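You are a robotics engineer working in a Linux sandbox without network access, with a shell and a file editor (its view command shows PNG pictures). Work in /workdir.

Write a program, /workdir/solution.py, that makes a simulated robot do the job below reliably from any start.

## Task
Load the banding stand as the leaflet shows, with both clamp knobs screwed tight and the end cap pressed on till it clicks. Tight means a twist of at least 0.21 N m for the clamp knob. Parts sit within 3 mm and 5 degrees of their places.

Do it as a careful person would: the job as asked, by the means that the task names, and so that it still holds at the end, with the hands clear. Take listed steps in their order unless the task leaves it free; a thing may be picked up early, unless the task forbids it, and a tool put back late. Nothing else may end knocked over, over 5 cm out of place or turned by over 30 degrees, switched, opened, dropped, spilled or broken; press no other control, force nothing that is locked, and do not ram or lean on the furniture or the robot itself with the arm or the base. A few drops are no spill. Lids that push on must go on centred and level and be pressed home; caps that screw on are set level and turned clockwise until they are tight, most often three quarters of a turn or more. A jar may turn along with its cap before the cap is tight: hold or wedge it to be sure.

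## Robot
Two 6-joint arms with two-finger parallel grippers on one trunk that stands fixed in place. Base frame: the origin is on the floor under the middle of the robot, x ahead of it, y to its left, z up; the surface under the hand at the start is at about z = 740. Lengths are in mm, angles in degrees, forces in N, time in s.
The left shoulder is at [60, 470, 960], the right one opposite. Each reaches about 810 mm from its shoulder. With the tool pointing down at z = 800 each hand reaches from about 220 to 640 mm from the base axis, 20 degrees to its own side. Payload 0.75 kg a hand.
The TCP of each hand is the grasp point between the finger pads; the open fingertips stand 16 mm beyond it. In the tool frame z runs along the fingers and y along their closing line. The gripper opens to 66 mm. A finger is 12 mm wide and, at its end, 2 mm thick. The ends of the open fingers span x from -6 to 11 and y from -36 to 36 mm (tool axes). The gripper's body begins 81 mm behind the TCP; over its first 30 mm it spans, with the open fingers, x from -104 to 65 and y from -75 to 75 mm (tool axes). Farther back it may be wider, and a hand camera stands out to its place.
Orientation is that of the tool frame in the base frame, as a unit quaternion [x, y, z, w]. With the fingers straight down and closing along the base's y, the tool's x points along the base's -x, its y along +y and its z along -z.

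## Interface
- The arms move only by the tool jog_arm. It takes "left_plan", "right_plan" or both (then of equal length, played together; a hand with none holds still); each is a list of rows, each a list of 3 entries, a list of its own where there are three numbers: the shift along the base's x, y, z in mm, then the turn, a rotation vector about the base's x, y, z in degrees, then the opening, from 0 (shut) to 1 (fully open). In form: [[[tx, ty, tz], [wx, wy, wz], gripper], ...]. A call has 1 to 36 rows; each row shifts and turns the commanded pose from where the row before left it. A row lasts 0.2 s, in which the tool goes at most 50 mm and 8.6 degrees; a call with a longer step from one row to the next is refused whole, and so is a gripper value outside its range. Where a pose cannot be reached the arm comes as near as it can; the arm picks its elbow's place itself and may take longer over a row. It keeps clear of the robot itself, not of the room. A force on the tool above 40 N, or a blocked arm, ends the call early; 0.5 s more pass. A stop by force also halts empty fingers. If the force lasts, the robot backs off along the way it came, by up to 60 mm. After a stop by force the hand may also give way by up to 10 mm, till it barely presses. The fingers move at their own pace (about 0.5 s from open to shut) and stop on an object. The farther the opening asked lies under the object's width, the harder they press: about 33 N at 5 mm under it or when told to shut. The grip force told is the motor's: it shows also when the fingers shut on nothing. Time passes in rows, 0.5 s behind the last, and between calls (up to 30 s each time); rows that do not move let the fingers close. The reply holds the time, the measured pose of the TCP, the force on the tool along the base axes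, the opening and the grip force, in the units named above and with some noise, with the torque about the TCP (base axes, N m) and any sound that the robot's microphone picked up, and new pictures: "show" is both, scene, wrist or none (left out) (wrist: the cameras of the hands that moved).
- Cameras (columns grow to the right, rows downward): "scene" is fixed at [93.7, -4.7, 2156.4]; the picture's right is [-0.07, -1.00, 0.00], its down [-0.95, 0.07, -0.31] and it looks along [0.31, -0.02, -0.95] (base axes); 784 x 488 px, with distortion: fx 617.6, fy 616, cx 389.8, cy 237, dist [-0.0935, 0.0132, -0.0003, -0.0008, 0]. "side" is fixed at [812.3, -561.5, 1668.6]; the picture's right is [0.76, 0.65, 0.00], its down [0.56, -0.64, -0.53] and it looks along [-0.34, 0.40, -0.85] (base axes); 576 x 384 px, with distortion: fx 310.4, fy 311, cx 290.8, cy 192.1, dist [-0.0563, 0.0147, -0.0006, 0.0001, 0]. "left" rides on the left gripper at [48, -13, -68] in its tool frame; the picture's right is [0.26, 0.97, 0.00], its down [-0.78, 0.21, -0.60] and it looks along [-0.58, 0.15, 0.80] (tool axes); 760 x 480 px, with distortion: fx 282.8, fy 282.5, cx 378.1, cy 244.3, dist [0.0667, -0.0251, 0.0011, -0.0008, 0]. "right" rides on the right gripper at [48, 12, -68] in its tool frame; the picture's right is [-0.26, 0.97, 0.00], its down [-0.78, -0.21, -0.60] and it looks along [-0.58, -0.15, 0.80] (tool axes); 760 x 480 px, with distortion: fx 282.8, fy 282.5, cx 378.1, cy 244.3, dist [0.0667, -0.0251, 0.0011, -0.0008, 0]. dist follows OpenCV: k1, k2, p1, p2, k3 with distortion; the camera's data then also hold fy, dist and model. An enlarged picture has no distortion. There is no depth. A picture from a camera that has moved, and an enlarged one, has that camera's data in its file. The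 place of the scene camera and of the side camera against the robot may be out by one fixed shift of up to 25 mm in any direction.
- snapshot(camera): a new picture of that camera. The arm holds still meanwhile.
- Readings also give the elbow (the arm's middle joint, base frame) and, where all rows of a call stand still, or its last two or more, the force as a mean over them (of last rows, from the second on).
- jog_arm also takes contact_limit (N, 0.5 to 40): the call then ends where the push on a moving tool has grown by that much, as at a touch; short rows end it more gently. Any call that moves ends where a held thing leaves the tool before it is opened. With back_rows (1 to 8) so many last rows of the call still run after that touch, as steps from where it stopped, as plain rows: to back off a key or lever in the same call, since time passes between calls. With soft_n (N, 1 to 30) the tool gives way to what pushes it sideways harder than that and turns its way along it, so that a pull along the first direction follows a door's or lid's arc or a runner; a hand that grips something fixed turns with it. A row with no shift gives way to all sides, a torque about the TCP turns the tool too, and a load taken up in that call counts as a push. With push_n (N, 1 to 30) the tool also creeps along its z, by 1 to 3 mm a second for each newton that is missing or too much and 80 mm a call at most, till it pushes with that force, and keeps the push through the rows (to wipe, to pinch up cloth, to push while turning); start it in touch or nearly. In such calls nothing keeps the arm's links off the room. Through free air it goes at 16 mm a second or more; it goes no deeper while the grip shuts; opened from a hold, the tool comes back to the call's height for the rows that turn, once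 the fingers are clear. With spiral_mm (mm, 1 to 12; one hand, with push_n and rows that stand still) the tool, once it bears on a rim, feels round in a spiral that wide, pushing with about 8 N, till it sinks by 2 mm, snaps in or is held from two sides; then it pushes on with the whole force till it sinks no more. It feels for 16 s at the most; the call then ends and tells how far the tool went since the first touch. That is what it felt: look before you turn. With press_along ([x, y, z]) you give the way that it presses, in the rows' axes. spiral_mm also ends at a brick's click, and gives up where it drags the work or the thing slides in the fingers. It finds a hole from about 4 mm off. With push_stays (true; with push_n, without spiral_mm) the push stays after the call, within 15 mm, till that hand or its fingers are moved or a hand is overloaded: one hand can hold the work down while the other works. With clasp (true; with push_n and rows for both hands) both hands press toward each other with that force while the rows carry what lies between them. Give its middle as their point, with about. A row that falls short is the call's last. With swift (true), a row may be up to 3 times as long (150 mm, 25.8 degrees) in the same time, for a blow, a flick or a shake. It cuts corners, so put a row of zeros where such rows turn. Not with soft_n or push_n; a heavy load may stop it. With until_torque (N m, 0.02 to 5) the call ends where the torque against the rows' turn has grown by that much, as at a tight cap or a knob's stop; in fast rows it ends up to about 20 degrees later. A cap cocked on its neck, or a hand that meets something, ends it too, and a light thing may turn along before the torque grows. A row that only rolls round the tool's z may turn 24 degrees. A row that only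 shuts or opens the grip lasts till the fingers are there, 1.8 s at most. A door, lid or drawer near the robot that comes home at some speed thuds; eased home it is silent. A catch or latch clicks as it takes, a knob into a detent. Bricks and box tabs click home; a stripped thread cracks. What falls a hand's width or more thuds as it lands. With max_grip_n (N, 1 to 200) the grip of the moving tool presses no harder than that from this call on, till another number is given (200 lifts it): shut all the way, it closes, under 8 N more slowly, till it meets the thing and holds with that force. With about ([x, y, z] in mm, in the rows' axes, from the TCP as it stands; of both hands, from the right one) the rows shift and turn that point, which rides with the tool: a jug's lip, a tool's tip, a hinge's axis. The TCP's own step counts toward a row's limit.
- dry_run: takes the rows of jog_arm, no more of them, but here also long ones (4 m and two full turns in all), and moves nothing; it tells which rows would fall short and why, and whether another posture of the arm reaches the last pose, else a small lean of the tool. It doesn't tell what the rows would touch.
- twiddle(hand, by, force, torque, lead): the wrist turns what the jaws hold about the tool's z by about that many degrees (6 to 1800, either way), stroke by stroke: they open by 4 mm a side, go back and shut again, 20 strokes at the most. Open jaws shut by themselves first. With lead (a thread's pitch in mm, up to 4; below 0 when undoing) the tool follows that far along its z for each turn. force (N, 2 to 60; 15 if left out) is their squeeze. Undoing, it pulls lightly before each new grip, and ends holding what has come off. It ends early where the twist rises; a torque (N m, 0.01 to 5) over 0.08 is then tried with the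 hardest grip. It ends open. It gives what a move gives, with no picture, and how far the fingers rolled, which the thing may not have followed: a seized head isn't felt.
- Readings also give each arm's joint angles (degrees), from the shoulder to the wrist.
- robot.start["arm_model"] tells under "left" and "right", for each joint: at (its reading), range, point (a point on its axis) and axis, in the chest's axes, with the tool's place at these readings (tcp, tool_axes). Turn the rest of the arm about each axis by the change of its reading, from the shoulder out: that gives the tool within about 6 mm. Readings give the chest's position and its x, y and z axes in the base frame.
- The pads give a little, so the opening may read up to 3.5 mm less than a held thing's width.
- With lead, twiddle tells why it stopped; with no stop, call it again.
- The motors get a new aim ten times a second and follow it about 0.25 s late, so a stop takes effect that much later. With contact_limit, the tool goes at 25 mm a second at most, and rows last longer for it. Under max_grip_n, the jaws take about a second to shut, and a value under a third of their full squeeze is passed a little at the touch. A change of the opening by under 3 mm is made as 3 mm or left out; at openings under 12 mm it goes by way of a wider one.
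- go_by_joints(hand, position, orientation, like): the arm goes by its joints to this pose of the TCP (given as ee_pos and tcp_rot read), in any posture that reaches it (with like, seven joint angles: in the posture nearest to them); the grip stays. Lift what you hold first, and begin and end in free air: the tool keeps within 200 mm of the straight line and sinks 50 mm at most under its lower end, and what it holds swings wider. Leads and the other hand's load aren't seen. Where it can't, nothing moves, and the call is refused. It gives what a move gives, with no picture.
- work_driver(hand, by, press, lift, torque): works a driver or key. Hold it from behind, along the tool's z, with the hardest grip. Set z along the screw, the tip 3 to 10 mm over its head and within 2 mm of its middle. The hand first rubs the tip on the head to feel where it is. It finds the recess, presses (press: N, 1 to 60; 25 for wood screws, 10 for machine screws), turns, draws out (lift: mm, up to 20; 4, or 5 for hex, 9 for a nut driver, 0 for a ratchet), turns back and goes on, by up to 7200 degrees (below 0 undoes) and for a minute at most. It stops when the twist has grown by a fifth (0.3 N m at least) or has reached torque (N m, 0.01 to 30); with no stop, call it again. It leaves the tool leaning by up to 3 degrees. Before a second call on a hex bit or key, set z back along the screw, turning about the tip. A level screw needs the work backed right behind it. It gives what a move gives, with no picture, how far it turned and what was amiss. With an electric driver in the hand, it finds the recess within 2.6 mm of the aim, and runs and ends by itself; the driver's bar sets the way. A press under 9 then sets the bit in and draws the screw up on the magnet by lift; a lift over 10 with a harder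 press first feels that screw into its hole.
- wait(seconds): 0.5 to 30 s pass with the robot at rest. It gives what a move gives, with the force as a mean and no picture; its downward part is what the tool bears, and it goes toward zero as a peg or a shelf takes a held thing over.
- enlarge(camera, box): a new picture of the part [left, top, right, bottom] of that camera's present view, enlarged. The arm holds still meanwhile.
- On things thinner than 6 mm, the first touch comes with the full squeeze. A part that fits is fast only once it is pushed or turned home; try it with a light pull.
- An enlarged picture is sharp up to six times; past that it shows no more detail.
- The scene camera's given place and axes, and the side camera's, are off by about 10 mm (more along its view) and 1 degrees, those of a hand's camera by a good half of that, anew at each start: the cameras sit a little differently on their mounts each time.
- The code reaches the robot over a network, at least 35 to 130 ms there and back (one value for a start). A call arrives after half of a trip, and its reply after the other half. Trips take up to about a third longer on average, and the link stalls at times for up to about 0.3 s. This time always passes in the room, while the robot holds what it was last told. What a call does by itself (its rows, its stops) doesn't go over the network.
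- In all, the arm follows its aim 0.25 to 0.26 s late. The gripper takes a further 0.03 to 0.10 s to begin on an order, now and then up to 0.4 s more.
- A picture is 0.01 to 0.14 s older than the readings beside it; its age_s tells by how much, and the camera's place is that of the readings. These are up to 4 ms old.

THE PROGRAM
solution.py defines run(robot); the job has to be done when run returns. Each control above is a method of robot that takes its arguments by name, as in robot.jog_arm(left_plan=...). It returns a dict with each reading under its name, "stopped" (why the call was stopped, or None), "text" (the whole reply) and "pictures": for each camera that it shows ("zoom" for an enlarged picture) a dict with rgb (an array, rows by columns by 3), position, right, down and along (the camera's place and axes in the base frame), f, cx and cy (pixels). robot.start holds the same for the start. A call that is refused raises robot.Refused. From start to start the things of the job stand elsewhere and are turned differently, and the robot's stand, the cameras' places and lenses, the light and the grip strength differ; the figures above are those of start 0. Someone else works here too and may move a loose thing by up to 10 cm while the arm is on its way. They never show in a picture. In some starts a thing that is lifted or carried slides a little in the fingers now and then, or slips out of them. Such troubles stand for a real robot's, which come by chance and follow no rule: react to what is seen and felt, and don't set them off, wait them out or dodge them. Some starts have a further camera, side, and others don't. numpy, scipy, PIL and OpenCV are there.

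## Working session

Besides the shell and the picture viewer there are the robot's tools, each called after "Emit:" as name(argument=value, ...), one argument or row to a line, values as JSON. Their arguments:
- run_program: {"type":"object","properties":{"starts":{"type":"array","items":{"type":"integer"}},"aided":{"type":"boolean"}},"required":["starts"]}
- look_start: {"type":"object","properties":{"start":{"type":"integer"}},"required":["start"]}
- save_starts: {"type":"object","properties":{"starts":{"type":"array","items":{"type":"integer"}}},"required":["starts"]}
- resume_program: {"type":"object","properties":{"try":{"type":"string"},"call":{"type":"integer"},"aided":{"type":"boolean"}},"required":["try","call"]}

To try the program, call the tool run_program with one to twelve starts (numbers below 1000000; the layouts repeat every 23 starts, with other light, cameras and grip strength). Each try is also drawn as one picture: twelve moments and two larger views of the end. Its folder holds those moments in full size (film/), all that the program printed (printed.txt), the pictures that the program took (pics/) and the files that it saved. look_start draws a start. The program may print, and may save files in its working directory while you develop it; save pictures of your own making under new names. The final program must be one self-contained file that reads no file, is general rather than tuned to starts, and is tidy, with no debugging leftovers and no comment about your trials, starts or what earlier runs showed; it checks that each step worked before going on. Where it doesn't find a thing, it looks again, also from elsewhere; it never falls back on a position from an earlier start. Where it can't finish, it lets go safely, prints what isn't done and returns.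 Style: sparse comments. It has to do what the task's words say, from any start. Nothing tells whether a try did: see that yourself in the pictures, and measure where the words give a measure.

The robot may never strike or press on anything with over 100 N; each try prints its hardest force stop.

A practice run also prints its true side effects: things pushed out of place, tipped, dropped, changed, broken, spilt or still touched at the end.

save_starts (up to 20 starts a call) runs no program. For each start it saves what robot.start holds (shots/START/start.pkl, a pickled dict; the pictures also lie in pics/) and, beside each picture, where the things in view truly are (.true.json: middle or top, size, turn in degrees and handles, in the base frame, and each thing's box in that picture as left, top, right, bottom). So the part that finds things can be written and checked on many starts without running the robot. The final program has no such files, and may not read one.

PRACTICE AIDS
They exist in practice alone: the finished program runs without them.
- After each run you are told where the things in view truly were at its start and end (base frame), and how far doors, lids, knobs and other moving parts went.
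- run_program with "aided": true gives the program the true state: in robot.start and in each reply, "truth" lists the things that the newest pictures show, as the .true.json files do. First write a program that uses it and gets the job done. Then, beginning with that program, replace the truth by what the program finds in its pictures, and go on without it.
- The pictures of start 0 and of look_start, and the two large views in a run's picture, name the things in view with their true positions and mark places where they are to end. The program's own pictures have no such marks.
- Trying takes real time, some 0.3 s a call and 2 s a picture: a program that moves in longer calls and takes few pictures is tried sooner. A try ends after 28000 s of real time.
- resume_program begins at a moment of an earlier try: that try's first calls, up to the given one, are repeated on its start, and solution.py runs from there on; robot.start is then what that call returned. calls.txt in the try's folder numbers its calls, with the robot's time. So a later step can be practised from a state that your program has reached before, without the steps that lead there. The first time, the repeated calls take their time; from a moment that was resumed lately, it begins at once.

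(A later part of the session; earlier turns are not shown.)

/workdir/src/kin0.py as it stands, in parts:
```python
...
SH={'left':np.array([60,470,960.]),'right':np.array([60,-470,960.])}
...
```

View /workdir/v/a.png

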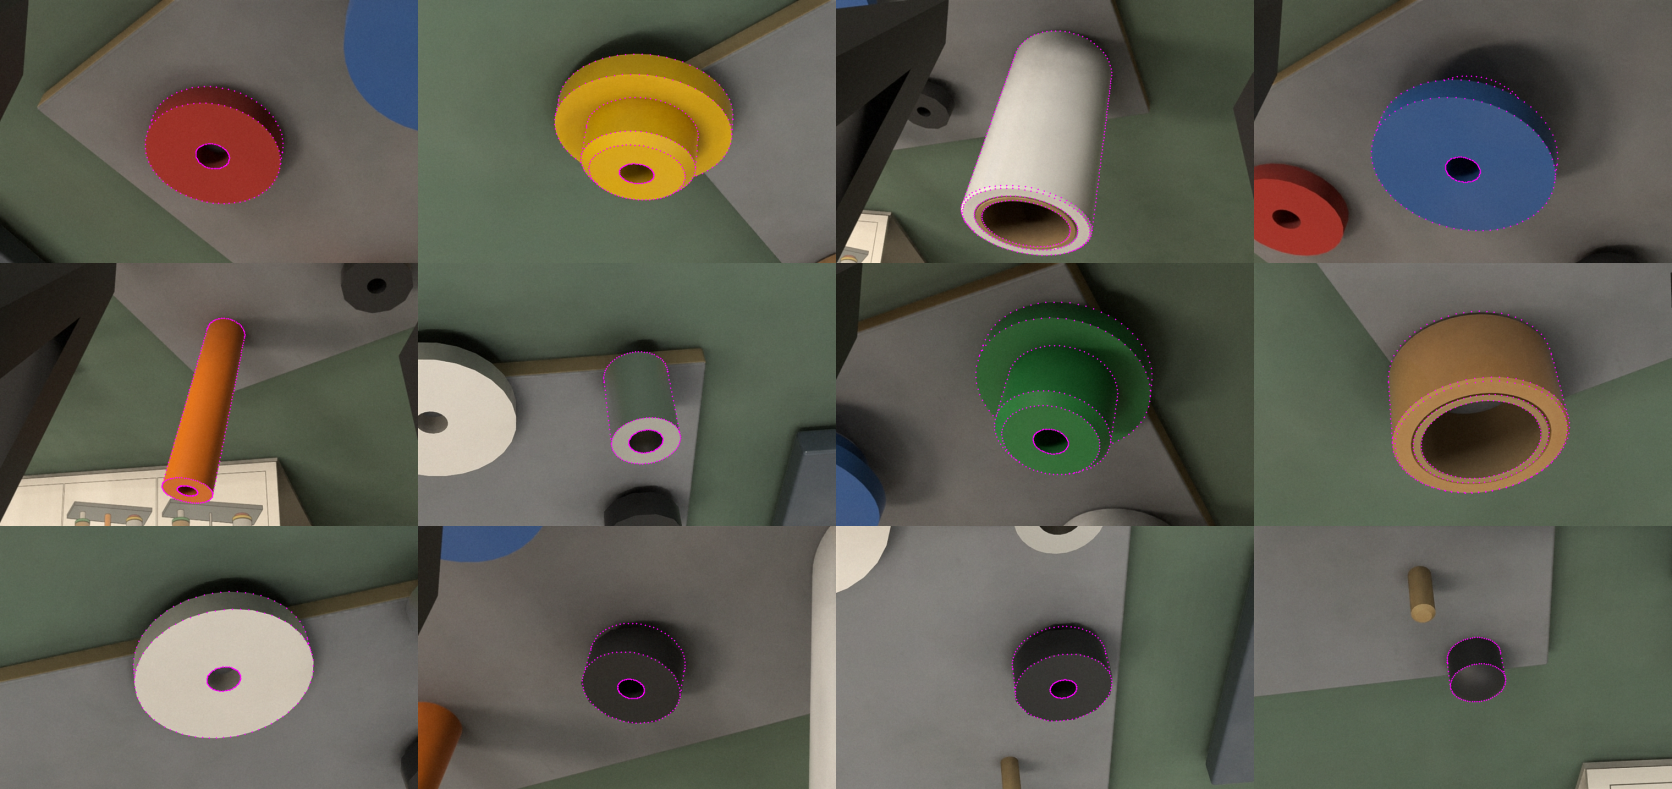

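```bash
cd /workdir && ls -la . src runs && cat src/kin0.py
```

```text
.:
total 208
drwxr-xr-x  8 agent agent   4096 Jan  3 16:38 .
drwxr-xr-x 22 root  root    4096 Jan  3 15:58 ..
-rw-r--r--  1 agent agent 155650 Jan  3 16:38 cal.pkl
-rw-r--r--  1 agent agent    154 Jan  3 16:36 dev.py
-rw-r--r--  1 agent agent    320 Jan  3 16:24 m.py
-rw-r--r--  1 agent agent    859 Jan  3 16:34 mont.py
drwxr-xr-x  2 agent agent   4096 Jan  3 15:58 pics
drwxr-xr-x  9 agent agent   4096 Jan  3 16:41 runs
drwxr-xr-x 14 agent agent   4096 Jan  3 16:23 shots
-rw-r--r--  1 agent agent   6978 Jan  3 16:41 solution.py
drwxr-xr-x  2 agent agent   4096 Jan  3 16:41 src
drwxr-xr-x  3 agent agent   4096 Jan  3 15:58 start0
drwxr-xr-x  2 agent agent   4096 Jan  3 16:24 v

runs:
total 36
drwxr-xr-x 9 agent agent 4096 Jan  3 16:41 .
drwxr-xr-x 8 agent agent 4096 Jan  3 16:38 ..
drwxr-xr-x 4 agent agent 4096 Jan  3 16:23 002_start0
drwxr-xr-x 4 agent agent 4096 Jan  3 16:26 003_start1
drwxr-xr-x 4 agent agent 4096 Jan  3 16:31 004_start1
drwxr-xr-x 4 agent agent 4096 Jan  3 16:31 004_start2
drwxr-xr-x 4 agent agent 4096 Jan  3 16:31 004_start7
drwxr-xr-x 4 agent agent 4096 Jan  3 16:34 005_start7
drwxr-xr-x 4 agent agent 4096 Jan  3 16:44 006_start7

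src:
total 36
drwxr-xr-x 2 agent agent 4096 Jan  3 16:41 .
drwxr-xr-x 8 agent agent 4096 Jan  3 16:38 ..
-rw-r--r-- 1 agent agent  868 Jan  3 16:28 exp2.py
-rw-r--r-- 1 agent agent 1575 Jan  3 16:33 exp3.py
-rw-r--r-- 1 agent agent 1929 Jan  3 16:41 exp4.py
-rw-r--r-- 1 agent agent 3824 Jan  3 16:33 kin0.py
-rw-r--r-- 1 agent agent 1225 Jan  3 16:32 vis0.py
-rw-r--r-- 1 agent agent 6813 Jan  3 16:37 vis1.py
import numpy as np, pickle, time, os
from scipy.spatial.transform import Rotation as Rot
np.set_printoptions(precision=2, suppress=True, linewidth=200)
D=np.pi/180
def rx(a): c,s=np.cos(a*D),np.sin(a*D); return np.array([[1,0,0],[0,c,-s],[0,s,c]])
def ry(a): c,s=np.cos(a*D),np.sin(a*D); return np.array([[c,0,s],[0,1,0],[-s,0,c]])
def rz(a): c,s=np.cos(a*D),np.sin(a*D); return np.array([[c,-s,0],[s,c,0],[0,0,1]])
def rv(R): return Rot.from_matrix(R).as_rotvec(degrees=True)
def vr(w): return Rot.from_rotvec(w,degrees=True).as_matrix()
RT=np.array([[0,0,1.],[0,1,0],[-1,0,0]])
SH={'left':np.array([60,470,960.]),'right':np.array([60,-470,960.])}
L1,B1,L2,L3=np.hypot(60,300),np.degrees(np.arctan2(60,300)),300.,199.75
def fk(h,q):
    A=rz(q[0]); e=SH[h]+A@ry(q[1])@[60,0,300]
    B=A@ry(q[1]+q[2]-90); w=e+B[:,0]*L2
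    R=B@rx(q[3])@ry(q[4])@rx(q[5])@RT
    return w+R[:,2]*L3,R
def ik(h,p,R,near=None):
    w=p-R[:,2]*L3-SH[h]; q0=np.arctan2(w[1],w[0])/D
    r=np.hypot(w[0],w[1]); d=np.hypot(r,w[2])
    if d>L1+L2-1: return None
    el=np.arctan2(w[2],r)/D
    a=np.arccos((L1*L1+d*d-L2*L2)/(2*L1*d))/D; b=np.arccos((L2*L2+d*d-L1*L1)/(2*L2*d))/D
    q1=90-el-a-B1; pit=b-el; q2=pit+90-q1
    M=(rz(q0)@ry(pit)).T@R@RT.T
    q4=np.arccos(np.clip(M[0,0],-1,1))/D; q3=np.arctan2(M[1,0],-M[2,0])/D; q5=np.arctan2(M[0,1],M[0,2])/D
    wr=lambda x:(x+180)%360-180
    s=[np.array([q0,q1,q2,q3,q4,q5]),np.array([q0,q1,q2,wr(q3+180),-q4,wr(q5+180)])]
    if near is None: near=np.zeros(6)
    return min(s,key=lambda q:abs(q[3]-near[3])+(abs(q[5]-near[5]) if near.any() else 0))
def tool_R(az,tilt,roll=0): return rz(az)@ry(-tilt)@np.diag([-1.,1,-1])@rz(roll)
def readq(r,h):
    j=np.array(r[h+'_joint angles'])[[0,1,3,4,5,6]]
    return j*([-1,1,1,-1,1,-1] if h=='left' else 1)
def readpose(r,h): return np.array(r[h+'_ee_pos']),Rot.from_quat(r[h+'_tcp_rot']).as_matrix()
def azim(h,p): return np.arctan2(p[1]-SH[h][1],p[0]-SH[h][0])/D
class Bot:
    def __init__(s,robot):
        s.robot=robot; s.r=robot.start; s.log=[]
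        s.cmd={h:readpose(s.r,h) for h in SH}; s.qc={h:readq(s.r,h) for h in SH}; s.g={h:1 for h in SH}
        s.note(s.r,'start')
    def note(s,r,tag):
        e={a:b for a,b in r.items() if a!='pictures'}; e['tag']=tag; e['qc']={h:s.qc[h].copy() for h in SH}; e['cmd']=dict(s.cmd)
        e['pictures']=r.get('pictures',{}); s.log.append(e)
    def path(s,h,qs,tag='',**k):
        rows=[]; p0,R0=s.cmd[h]
        for q in qs:
            p,R=fk(h,q); rows.append([list(map(float,p-p0)),list(map(float,rv(R@R0.T))),s.g[h]]); p0,R0=p,R
        k.setdefault('show','none')
        for i in range(0,len(rows),36):
            s.r=s.robot.jog_arm(**{h+'_plan':rows[i:i+36]},**k)
        s.cmd[h]=(p0,R0); s.qc[h]=np.array(qs[-1]); s.note(s.r,tag)
        if s.r['stopped']: print('STOP',s.r['stopped'])
        return s.r
    def goq(s,h,q,still=0,**k):
        q0=s.qc[h]; n=1
        while True:
            qs=[q0+(q-q0)*i/n for i in range(1,n+1)]; P=[s.cmd[h]]+[fk(h,x) for x in qs]
            if all(np.linalg.norm(a[0]-b[0])<45 and np.linalg.norm(rv(a[1]@b[1].T))<8 for a,b in zip(P,P[1:])) and np.abs(q-q0).max()/n<12: break
            n+=1
        return s.path(h,qs+[q]*still,**k)
    def go(s,h,p,az,tilt,roll=0,**k):
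        p=np.array(p,float); q=ik(h,p,tool_R(azim(h,p)+az,tilt,roll))
        if q is None: print('no ik',p); return
        return s.goq(h,q,**k)
    def snap(s,c,tag=''):
        r=s.robot.snapshot(camera=c); s.note({**s.r,**r},tag); return r
    def zoom(s,c,box,tag=''):
        r=s.robot.enlarge(camera=c,box=box); s.note({**s.r,**r},tag+':'+c); return r
    def save(s): pickle.dump(s.log,open('log.pkl','wb'))
CAMR={'left':vr([-31.17,-23.99,72.43]),'right':vr([-25.69,-33.38,100.77])}
CAMP={'left':np.array([48,-12.4,-67.2]),'right':np.array([47.2,12.6,-69.05])}
```

```bash
cd /workdir && cat src/vis0.py src/vis1.py dev.py mont.py m.py
```

```text
import cv2
class Cam:
    def __init__(s,pic):
        s.rgb=pic['rgb']; s.c=np.array(pic['position'],float)
        u,_,vt=np.linalg.svd(np.array([pic['right'],pic['down'],pic['along']],float).T); s.R=u@vt
        s.fx=pic['f']; s.fy=pic.get('fy',pic['f']); s.cx=pic['cx']; s.cy=pic['cy']; s.k=np.array(pic.get('dist',[0]*5),float)
    def proj(s,P,R=None,c=None):
        X=(np.asarray(P,float)-(s.c if c is None else c))@(s.R if R is None else R)
        z=np.maximum(X[...,2],1e-3); x=np.clip(X[...,0]/z,-1.8,1.8); y=np.clip(X[...,1]/z,-1.8,1.8); r2=np.minimum(x*x+y*y,2.9); k=s.k
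        g=1+r2*(k[0]+r2*(k[1]+r2*k[4]))
        return np.stack([s.fx*(x*g+2*k[2]*x*y+k[3]*(r2+2*x*x))+s.cx,s.fy*(y*g+k[2]*(r2+2*y*y)+2*k[3]*x*y)+s.cy],-1)
    def ray(s,uv):
        uv=np.asarray(uv,float); xd=(uv[...,0]-s.cx)/s.fx; yd=(uv[...,1]-s.cy)/s.fy; x,y=xd,yd; k=s.k
        for _ in range(12):
            r2=x*x+y*y; g=1+r2*(k[0]+r2*(k[1]+r2*k[4]))
            x,y=(xd-2*k[2]*x*y-k[3]*(r2+2*x*x))/g,(yd-k[2]*(r2+2*y*y)-2*k[3]*x*y)/g
        d=np.stack([x,y,np.ones_like(x)],-1)@s.R.T
        return d/np.linalg.norm(d,axis=-1,keepdims=True)
    def hit(s,uv,z):
        d=s.ray(uv); return s.c+d*((z-s.c[2])/d[...,2])[...,None]
def unit(v): v=np.asarray(v,float); return v/np.linalg.norm(v,axis=-1,keepdims=True)
def frame(a):
    a=unit(a); x=unit(np.cross([0,1.,0] if abs(a[1])<.9 else [1.,0,0],a)); return np.array([x,np.cross(a,x),a]).T
def prep(cam):
    if not hasattr(cam,'img'):
        cam.img=cv2.GaussianBlur(np.sqrt(cam.rgb.astype(np.float32)+12),(0,0),0.8)
        g=np.linalg.norm(cam.img[::3,2:]-cam.img[::3,:-2],axis=-1)/2; cam.noise=float(np.median(g))+0.004
    return cam.img
def profiles(cam,uv,n,reach,step):
    t=np.arange(-reach,reach+step/2,step); tg=np.stack([-n[:,1],n[:,0]],1); out=0
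    for k in (-1.5,0,1.5):
        m=(uv+k*tg)[:,None]+t[None,:,None]*n[:,None]
        out=out+cv2.remap(prep(cam),m.astype(np.float32),None,cv2.INTER_CUBIC,borderMode=cv2.BORDER_REPLICATE)/3
    return t,out
def edge_hits(cam,uv,n,sig):
    step=max(.5,sig/8); t,p=profiles(cam,uv,n,step*round((2.5*sig+2)/step),step)
    g=np.linalg.norm(p[:,2:]-p[:,:-2],axis=-1)/(2*step)/cam.noise; t=t[1:-1]
    a,b,c=g[:,:-2],g[:,1:-1],g[:,2:]; t=t[1:-1]
    s=np.clip(b-1.2,0,None); s=s/(s+3)
    sc=np.where((b>a)&(b>=c),s*np.exp(-t*t/(2*sig*sig)),0); k=sc.argmax(1); i=np.arange(len(k))
    a,b,c=a[i,k],b[i,k],c[i,k]
    return t[k]+step*np.clip(.5*(a-c)/np.minimum(a-2*b+c,-1e-6),-.5,.5),np.where(sc[i,k]>0,s[i,k],0)
def ring(r,z,n):
    a=(np.arange(n)+.5)*2*np.pi/n; c,s=np.cos(a),np.sin(a)
    return np.stack([r*c,r*s,0*c+z],1),np.stack([-s,c,0*c],1)
def seg(a,b,n):
    a,b=np.array(a,float),np.array(b,float); t=(np.arange(n)[:,None]+.5)/n
    return a+t*(b-a),np.tile(unit(b-a),(n,1))
def cat(l): return np.vstack([x[0] for x in l]),np.vstack([x[1] for x in l])
def cyl_hides(P,c,r,z0,z1):
    d=c-P; A=d[:,0]**2+d[:,1]**2+1e-9; B=(P[:,:2]*d[:,:2]).sum(1); C=(P[:,:2]**2).sum(1)-r*r
    q=B*B-A*C; s=np.sqrt(np.maximum(q,0)); dz=np.where(abs(d[:,2])<1e-9,1e-9,d[:,2])
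    u,v=(z0-P[:,2])/dz,(z1-P[:,2])/dz
    return (q>0)&(np.maximum.reduce([(-B-s)/A,np.minimum(u,v),0*A])<np.minimum.reduce([(-B+s)/A,np.maximum(u,v),1+0*A]))
def lathe_contour(prof,c,rings=(),n=48,dz=2.):
    out=[ring(r,z,n) for r,z in list(prof)+list(rings)]
    az=np.arctan2(c[1],c[0]); d=np.hypot(c[0],c[1])
    for (r,z),(r1,z1) in zip(prof,prof[1:]):
        if r==r1 and d>r:
            for s in (-1,1):
                a=az+s*np.arccos(r/d); out.append(seg([r*np.cos(a),r*np.sin(a),z],[r*np.cos(a),r*np.sin(a),z1],max(2,int((z1-z)/dz))))
    P,T=cat(out); ok=np.ones(len(P),bool)
    for (r,z),(r1,z1) in zip(prof,prof[1:]):
        if z1>z: ok&=~cyl_hides(P,c,min(r,r1)-.15,z+.15,z1-.15)
    return P[ok],T[ok]
def box_contour(sx,sy,sz,c,step=6):
    C=np.array([[-1,-1],[1,-1],[1,1],[-1,1]])*[sx/2,sy/2]; out=[]
    for a,b in zip(C,np.roll(C,-1,0)):
        n=int(np.linalg.norm(a-b)/step); out.append(seg([*a,sz],[*b,sz],n)); m=(a+b)/2
        if (c[:2]-m)@unit(m)>0.25*c[2]: out.append(seg([*a,0],[*b,0],n//2))
    return cat(out)
def draw(cam,uv,col=(255,0,255),im=None,k=1):
    if im is None: im=cv2.resize(cam.rgb,None,fx=k,fy=k,interpolation=cv2.INTER_CUBIC)
    for u in uv:
        if np.all(np.abs(u)<5000): cv2.circle(im,(int(round((u[0]+.5)*k-.5)),int(round((u[1]+.5)*k-.5))),1,col,-1)
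    return im
def fit(x,views,prior,sigs,debug=False):
    """views: list of (cam, sampler); sampler(x) -> (f, weights) with f(x)->(uv, uv of point + tangent)"""
    x=np.array(x,float); x0,sd=prior
    for sig in sigs:
        obs=[]
        for cam,sampler in views:
            f=sampler(x); u,v=f(x); t=unit(v-u+1e-9); n=np.stack([-t[:,1],t[:,0]],1)
            H,W=cam.rgb.shape[:2]; ins=(u[:,0]>3)&(u[:,0]<W-4)&(u[:,1]>3)&(u[:,1]<H-4)
            if not ins.any(): continue
            off,w=edge_hits(cam,u,n,sig); obs.append((f,n,(u*n).sum(1)+off,w*ins,ins))
        res=lambda x:np.concatenate([(f(x)[0]*n).sum(1)-d for f,n,d,w,_ in obs]); w0=np.concatenate([o[3] for o in obs]); ins=np.concatenate([o[4] for o in obs])
        r=res(x); J=np.stack([(res(x+.01*e)-r)/.01 for e in np.eye(len(x))],1); dx=0*x
        for it in range(5):
            e=r+J@dx; w=w0/(1+(e/(.4*sig))**2)**(1+(it>1))
            Hs=(J.T*w)@J+np.diag(1/sd**2); dx=-np.linalg.solve(Hs,(J.T*w)@r+(x-x0)/sd**2)
        x=x+dx
    e=r+J@dx; good=(w0>.2)&(abs(e)<1.2)
    return x,np.linalg.inv(Hs),good.sum()/max(1,ins.sum()),np.sqrt(np.mean(e[good]**2)) if good.any() else 9,int(good.sum())
FING=dict(F0=(8.3,.14,16),R0=(-2.0,0,16),F1=(16.2,18.1,-24),R1=(-19.5,4.67,-34))
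def finger_edges(w):
    out=[]
    for s in (-1,1):
        F0,R0,F1,R1=[np.array([x,s*(w/2+y),z]) for x,y,z in FING.values()]
        for a,b,n in ((F1,F0,30),(F0,R0,8),(R0,R1,30)): out.append(seg(a,b,n) if s<0 else seg(b,a,n))
    return cat(out)
def hand_eye(h,shots):
    a=np.arange(-18,18.1,1.25); G=np.stack(np.meshgrid(a,a,a),-1).reshape(-1,3); sc=0
    for cam,w in shots:
        P,T=finger_edges(w); P,T=P[::2],T[::2]; im=cv2.GaussianBlur(np.log(prep(cam).mean(2)),(0,0),2.); gx,gy=cv2.Sobel(im,cv2.CV_32F,1,0)/8,cv2.Sobel(im,cv2.CV_32F,0,1)/8
        t=unit(cam.proj(P+T,CAMR[h],CAMP[h])-cam.proj(P,CAMR[h],CAMP[h]))
        U=np.round(cam.proj(P[None]-G[:,None],CAMR[h],CAMP[h])).astype(int); x=np.clip(U[...,0],0,759); y=np.clip(U[...,1],0,479)
        sc=sc+np.tanh((gx[y,x]*t[:,1]-gy[y,x]*t[:,0])/.03).mean(1)
    def view(cam,w):
        P,T=finger_edges(w)
        def f(x): R=CAMR[h]@vr(x[3:]); c=CAMP[h]+x[:3]; return cam.proj(P,R,c),cam.proj(P+.1*T,R,c)
        return cam,lambda x:f
    x,C,fr,rms,n=fit(np.r_[G[sc.argmax()],0,0,0],[view(*s) for s in shots],(np.zeros(6),np.array([9,9,9,.8,.8,.8])),[4,3,2,1.5,1.5])
    return CAMP[h]+x[:3],CAMR[h]@vr(x[3:]),fr,x
from scipy.spatial import ConvexHull
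def finger_hulls(w):
    V=np.array([[8.3,0,16],[-2,0,16],[8.3,1,16],[-2,1,16],[17,20,-27],[17,3,-27],[-21,4,-34],[-15,22,-30],[-24,6,-62],[-24,30,-62],[20,6,-62],[20,30,-62]])
    B=np.array([[x,y,z] for x,z in((17,-27),(27,-38),(27,-52),(20,-62),(0,-45)) for y in (4,28)]+[[17,20,-27]]); B=B[~((B[:,2]==-27)&(B[:,1]==28))]
    return [ConvexHull((X+[0,w/2,0])*[1,s,1]).equations for s in(-1,1) for X in (V,B)]
def hull_hides(P,c,E,grow=0):
    a=P@E[:,:3].T+E[:,3]-grow; b=(c-P)@E[:,:3].T; b=np.where(abs(b)<1e-9,1e-9,b); t=-a/b
    return np.where(b<0,t,0).max(1).clip(0)<np.where(b>0,t,1).min(1).clip(None,1)
PROF={'brake disc':[(22,0),(22,8)],'yellow hub':[(29,0),(29,8),(18.5,8),(18.5,21),(15.5,24)],'green hub':[(29,0),(29,8),(18.5,8),(18.5,29),(15.5,32)],
'blue hub':[(15.5,0),(18.5,3),(18.5,16),(29,16),(29,24)],'keeper disc':[(29,0),(29,8)],'bundling film reel':[(28,0),(28,100)],'paper band roll':[(28,0),(28,30)],
'guide roller':[(11,0),(11,100)],'spacer sleeve':[(11,0),(11,30)],'clamp knob':[(9,0),(9,3),(15.7,3),(15.7,15)],'end cap':[(9,0),(9,12),(5,15)]}
BORE={'bundling film reel':19,'paper band roll':19,'guide roller':4.5,'clamp knob':4,'end cap':0}
for f in('kin0','vis0','vis1'): exec(open(f'/workdir/src/{f}.py').read())
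from mont import mont
from scipy.optimize import least_squares
import json,glob
import sys,pickle,numpy as np,cv2
from PIL import Image
def mont(ims,cols,out,scale=1):
    ims=[cv2.resize(i,None,fx=scale,fy=scale,interpolation=cv2.INTER_AREA) if scale!=1 else i for i in ims]
    w=max(i.shape[1] for i in ims);h=max(i.shape[0] for i in ims)
    M=np.zeros((h*((len(ims)+cols-1)//cols),w*cols,3),np.uint8)
    for k,i in enumerate(ims): M[k//cols*h:k//cols*h+i.shape[0],k%cols*w:k%cols*w+i.shape[1]]=i
    Image.fromarray(M).save(out)
if __name__=='__main__':
    L=pickle.load(open(sys.argv[1]+'/log.pkl','rb'))
    ims=[p['rgb'] for e in L if e['tag'].startswith(sys.argv[2]) for p in e['pictures'].values()]
    print(len(ims))
    ims=eval('ims['+sys.argv[3]+']')
    g=float(sys.argv[7]) if len(sys.argv)>7 else 1
    ims=[(255*(i/255.)**g).astype(np.uint8) for i in ims]
    mont(ims,int(sys.argv[4]),sys.argv[6],float(sys.argv[5]))
import sys
from PIL import Image
out=sys.argv[1]; cols=int(sys.argv[2]); fs=sys.argv[3:]
ims=[Image.open(f).convert('RGB') for f in fs]
w=max(i.width for i in ims);h=max(i.height for i in ims)
M=Image.new('RGB',(w*cols,h*((len(ims)+cols-1)//cols)))
for k,i in enumerate(ims): M.paste(i,(k%cols*w,k//cols*h))
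M.save(out)
```

View /workdir/start0/pics/000_scene.png

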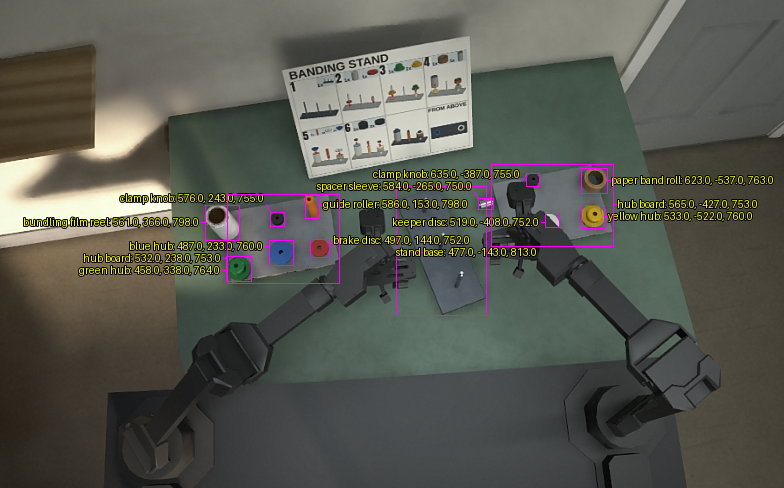

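```bash
cd /workdir && cat src/exp2.py; python -c "
import json
t=json.load(open('shots/0/pics/000_scene.true.json'))
print(json.dumps(t)[:5000])
"; ls shots/0 shots/0/pics; python - <<'E'
import pickle
s=pickle.load(open('/workdir/shots/0/start.pkl','rb'))
print({k:(type(v) if k in('pictures','text') else v) for k,v in s.items()})
print({k:{a:(b if a!='rgb' else b.shape) for a,b in v.items()} for k,v in s['pictures'].items()})
E
```

```text
def run(robot):
    b=Bot(robot)
    for h in SH: print(fk(h,readq(b.r,h))[0]-readpose(b.r,h)[0], rv(fk(h,readq(b.r,h))[1]@readpose(b.r,h)[1].T), ik(h,*readpose(b.r,h)))
    b.go('left',[250,400,1050],0,0); b.go('right',[250,-400,1050],0,0)
    print(b.snap('scene')['text'])
    rng=np.random.default_rng(0)
    for h,sg in (('right',-1),('left',1)):
        k=0
        while k<30:
            p=np.array([rng.uniform(350,580),sg*rng.uniform(0,450),rng.uniform(925,1000)])
            q=ik(h,p,tool_R(azim(h,p)+rng.uniform(-40,40),rng.uniform(-10,35),rng.uniform(-50,50) if k%3 else rng.uniform(-150,150)))
            if q is None or abs(q[4])<12 or abs(q[4])>104 or abs(q[5])>165 or q[2]<22: continue
            k+=1
            r=b.goq(h,q,still=2,show='wrist',tag='cal:'+h)
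            print(h,q,readq(r,h)-q)
        b.go(h,[250,sg*400,1050],0,0)
    b.save()
{"time_s": 0.0, "things": [{"name": "stand base", "centre": [477.0, -143.0, 813.0], "size": [300.0, 110.0, 146.0], "yaw": 17.0, "tilt": 0, "foot_top_z": [740.0, 885.0], "box": [396, 186, 486, 315]}, {"name": "brake disc", "centre": [497.0, 144.0, 752.0], "size": [44.0, 44.0, 8.0], "yaw": -84.0, "tilt": 0, "foot_top_z": [748.0, 756.0], "box": [310, 239, 329, 257]}, {"name": "yellow hub", "centre": [533.0, -522.0, 760.0], "size": [58.0, 58.0, 24.0], "yaw": -82.0, "tilt": 0, "foot_top_z": [748.0, 772.0], "box": [581, 205, 604, 228]}, {"name": "bundling film reel", "centre": [561.0, 366.0, 798.0], "size": [56.0, 56.0, 100.0], "yaw": -160.0, "tilt": 0, "foot_top_z": [748.0, 848.0], "box": [205, 205, 239, 240]}, {"name": "blue hub", "centre": [487.0, 233.0, 760.0], "size": [58.0, 58.0, 24.0], "yaw": -84.0, "tilt": 0, "foot_top_z": [748.0, 772.0], "box": [269, 240, 293, 265]}, {"name": "guide roller", "centre": [586.0, 153.0, 798.0], "size": [22.0, 22.0, 100.0], "yaw": -84.0, "tilt": 0, "foot_top_z": [748.0, 848.0], "box": [305, 195, 319, 218]}, {"name": "spacer sleeve", "centre": [584.0, -265.0, 750.0], "size": [22.0, 22.0, 30.0], "yaw": -166.0, "tilt": 90, "foot_top_z": [736.0, 765.0], "box": [478, 198, 493, 209]}, {"name": "green hub", "centre": [458.0, 338.0, 764.0], "size": [58.0, 58.0, 32.0], "yaw": 151.0, "tilt": 0, "foot_top_z": [748.0, 780.0], "box": [226, 256, 251, 281]}, {"name": "paper band roll", "centre": [623.0, -537.0, 763.0], "size": [56.0, 56.0, 30.0], "yaw": -103.0, "tilt": 0, "foot_top_z": [748.0, 778.0], "box": [581, 168, 607, 193]}, {"name": "keeper disc", "centre": [519.0, -408.0, 752.0], "size": [58.0, 58.0, 8.0], "yaw": 29.0, "tilt": 0, "foot_top_z": [748.0, 756.0], "box":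 [545, 213, 559, 227]}, {"name": "clamp knob", "centre": [576.0, 243.0, 755.0], "size": [32.0, 32.0, 15.0], "yaw": 96.0, "tilt": 0, "foot_top_z": [748.0, 763.0], "box": [270, 212, 284, 226]}, {"name": "clamp knob", "centre": [635.0, -387.0, 755.0], "size": [32.0, 32.0, 15.0], "yaw": 9.0, "tilt": 0, "foot_top_z": [748.0, 763.0], "box": [526, 173, 539, 186]}, {"name": "end cap", "centre": [446.0, -357.0, 747.0], "size": [18.0, 18.0, 15.0], "yaw": -162.0, "tilt": 0, "foot_top_z": [740.0, 755.0]}, {"name": "hub board", "centre": [565.0, -427.0, 753.0], "size": [260.0, 180.0, 26.0], "yaw": -82.0, "tilt": 0, "foot_top_z": [740.0, 766.0], "box": [491, 164, 613, 246]}, {"name": "hub board", "centre": [532.0, 238.0, 753.0], "size": [260.0, 180.0, 26.0], "yaw": -84.0, "tilt": 0, "foot_top_z": [740.0, 766.0], "box": [227, 194, 339, 283]}]}
shots/0:
pics
start.pkl

shots/0/pics:
000_left.json
000_left.png
000_left.true.json
000_right.json
000_right.png
000_right.true.json
000_scene.json
000_scene.png
000_scene.true.json
000_side.json
000_side.png
000_side.true.json
{'stopped': None, 'text': <class 'str'>, 't': 0.0, 'left_ee_pos': [351.3, 2.0, 954.6], 'left_tcp_rot': [0.003, 1.0, 0.009, -0.004], 'left_contact_force': [1.7, -0.3, 0.4], 'left_wrist_torque': [0.0, 0.03, 0.01], 'left_width': 66.1, 'left_finger_force': 0.1, 'left_joint angles': [58.1, 45.6, 0.0, 39.2, -0.1, 96.3, 57.8], 'left_elbow': [195.0, 253.0, 1127.1], 'right_ee_pos': [386.4, -275.1, 977.5], 'right_tcp_rot': [-0.001, 1.0, -0.004, -0.006], 'right_contact_force': [-0.3, 0.7, 0.7], 'right_wrist_torque': [0.03, 0.02, 0.01], 'right_width': 66.1, 'right_finger_force': 0.0, 'right_joint angles': [30.9, 6.4, 0.0, 98.0, 0.0, 76.5, 30.7], 'right_elbow': [139.0, -423.1, 1252.0], 'chest position': [0.1, 0.1, 959.8], 'chest axes':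 [[1.0, 0.0, 0.0], [0.0, 1.0, 0.0], [0.0, 0.0, 1.0]], 'pictures': <class 'dict'>, 'arm_model': {'left': {'at': [58.12, 45.63, 0.0, 39.2, -0.06, 96.25, 57.8], 'range': [[-175.0, 175.0], [-104.0, 70.0], [0.0, 0.0], [2.0, 178.0], [-175.0, 175.0], [-105.0, 126.0], [-175.0, 175.0]], 'point': [[60.0, 470.0, -48.0], [60.0, 470.0, 0.0], [60.0, 470.0, 0.0], [195.3, 252.5, 167.2], [300.5, 83.4, 185.2], [353.1, -1.2, 194.2], [352.1, 0.6, 89.5]], 'axis': [[0.0, 0.0, -1.0], [0.8491, 0.5282, 0.0], [0.0, 0.0, 0.0], [0.8491, 0.5282, 0.0], [-0.5261, 0.8457, -0.09], [0.8491, 0.5283, 0.001], [0.0092, -0.0167, 0.9998]], 'slides': [False, False, False, False, False, False, False], 'tcp': [351.3, 2.2, -5.5], 'tool_axes': [[-1.0, 0.0045, 0.0085], [0.0046, 0.9999, 0.0167], [-0.0084, 0.0167, -0.9998]]}, 'right': {'at': [30.88, 6.37, 0.0, 97.99, -0.04, 76.48, 30.72], 'range': [[-175.0, 175.0], [-104.0, 70.0], [0.0, 0.0], [2.0, 178.0], [-175.0, 175.0], [-105.0, 126.0], [-175.0, 175.0]], 'point': [[60.0, -470.0, -48.1], [60.0, -470.0, 0.0], [60.0, -470.0, 0.0], [139.4, -422.5, 291.5], [305.7, -323.1, 241.9], [388.8, -273.4, 217.1], [387.5, -274.2, 112.4]], 'axis': [[0.0, 0.0, 1.0], [-0.5132, 0.8583, 0.0], [0.0, 0.0, 0.0], [-0.5132, 0.8583, 0.0], [0.8314, 0.4972, -0.248], [-0.5134, 0.8582, -0.0006], [-0.0122, -0.0081, -0.9999]], 'slides': [False, False, False, False, False, False, False], 'tcp': [386.4, -275.0, 17.4], 'tool_axes': [[-0.9999, -0.002, 0.0115], [-0.0021, 1.0, -0.0081], [-0.0115, -0.0081, -0.9999]]}}}
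{'scene': {'position': array([  93.7,   -4.7, 2156.4]), 'right': array([-0.0691, -0.9976,  0.    ]), 'down': array([-0.9484,  0.0657, -0.31  ]), 'along': array([ 0.3093, -0.0214, -0.9507]), 'f': 617.6, 'cx': 389.8, 'cy': 237.0, 'fy': 616.0, 'dist': array([-0.0935,  0.0132, -0.0003, -0.0008,  0.    ]), 'model': 'radial', 'age_s': 0.059, 'rgb': (488, 784, 3)}, 'right': {'position': array([ 340.1, -262.1, 1047.1]), 'right': array([ 0.2538,  0.9673, -0.0086]), 'down': array([ 0.7822, -0.2   ,  0.59  ]), 'along': array([ 0.5689, -0.1565, -0.8074]), 'f': 282.8, 'cx': 378.1, 'cy': 244.3, 'fy': 282.5, 'dist': array([ 0.0667, -0.0251,  0.0011, -0.0008,  0.    ]), 'model': 'radial', 'age_s': 0.034, 'rgb': (480, 760, 3)}, 'left': {'position': array([ 303.7,  -11. , 1021.8]), 'right': array([-0.2519,  0.9676,  0.0197]), 'down': array([0.781 , 0.1912, 0.5945]), 'along': array([ 0.5715,  0.1652, -0.8038]), 'f': 282.8, 'cx': 378.1, 'cy': 244.3, 'fy': 282.5, 'dist': array([ 0.0667, -0.0251,  0.0011, -0.0008,  0.    ]), 'model': 'radial', 'age_s': 0.023, 'rgb': (480, 760, 3)}, 'side': {'position': array([ 812.3, -561.5, 1668.6]), 'right': array([0.7573, 0.6531, 0.    ]), 'down': array([ 0.5556, -0.6443, -0.5255]), 'along': array([-0.3432,  0.3979, -0.8508]), 'f': 310.4, 'cx': 290.8, 'cy': 192.1, 'fy': 311.0, 'dist': array([-0.0563,  0.0147, -0.0006,  0.0001,  0.    ]), 'model': 'radial', 'age_s': 0.067, 'rgb': (384, 576, 3)}}
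```

```bash
cd /workdir && python mont.py runs/004_start2 cal: 0:60:10 2 0.8 v/a.png && python - <<'E'
from dev import *
for s in range(12):
    T={}
    for f in glob.glob(f'shots/{s}/pics/*.true.json'):
        for t in json.load(open(f))['things']: T[(t['name'],tuple(t['centre']))]=t
    st=[t for t in T.values() if t['name']=='stand base'][0]
    c=np.array(st['centre'][:2]); u=np.array([np.cos(st['yaw']*D),np.sin(st['yaw']*D)])
    print(s,c,st['yaw'],[[int(np.linalg.norm(c+k*u-SH[h][:2])) for k in(-100,0,100)] for h in SH],[(t['name'],t['tilt']) for t in T.values() if t['tilt']])
E
```

```text
60
0 [ 477. -143.] 17.0 [[718, 741, 776], [438, 529, 624]] [('spacer sleeve', 90)]
1 [516. -26.] -93.0 [[607, 673, 747], [713, 636, 567]] [('bundling film reel', 12), ('keeper disc', 11), ('clamp knob', 38)]
2 [550.  31.] -85.0 [[588, 657, 734], [769, 700, 640]] [('green hub', 11)]
3 [551. -43.] -89.0 [[640, 710, 786], [719, 650, 591]] [('green hub', 12), ('paper band roll', 12), ('clamp knob', 38), ('clamp knob', 37)]
4 [ 526. -133.] -95.0 [[691, 762, 838], [644, 575, 515]] [('bundling film reel', 12), ('green hub', 12)]
5 [ 554. -129.] -87.0 [[698, 776, 858], [658, 600, 554]] [('bundling film reel', 11), ('paper band roll', 11), ('keeper disc', 11)]
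6 [ 521. -177.] -168.0 [[839, 794, 760], [640, 546, 453]] [('paper band roll', 15), ('clamp knob', 34)]
7 [ 532. -124.] -83.0 [[675, 758, 845], [640, 585, 543]] [('yellow hub', 15)]
8 [482. -96.] 9.0 [[665, 706, 757], [482, 563, 650]] [('spacer sleeve', 90), ('green hub', 14), ('keeper disc', 16)]
9 [ 502. -215.] 2.0 [[768, 815, 870], [424, 510, 600]] [('green hub', 10), ('keeper disc', 10), ('clamp knob', 38)]
10 [ 485. -157.] -179.0 [[816, 757, 707], [612, 527, 450]] [('bundling film reel', 12), ('spacer sleeve', 90), ('paper band roll', 16), ('keeper disc', 11)]
11 [ 518. -158.] -178.0 [[837, 777, 725], [640, 554, 472]] [('green hub', 15)]
```

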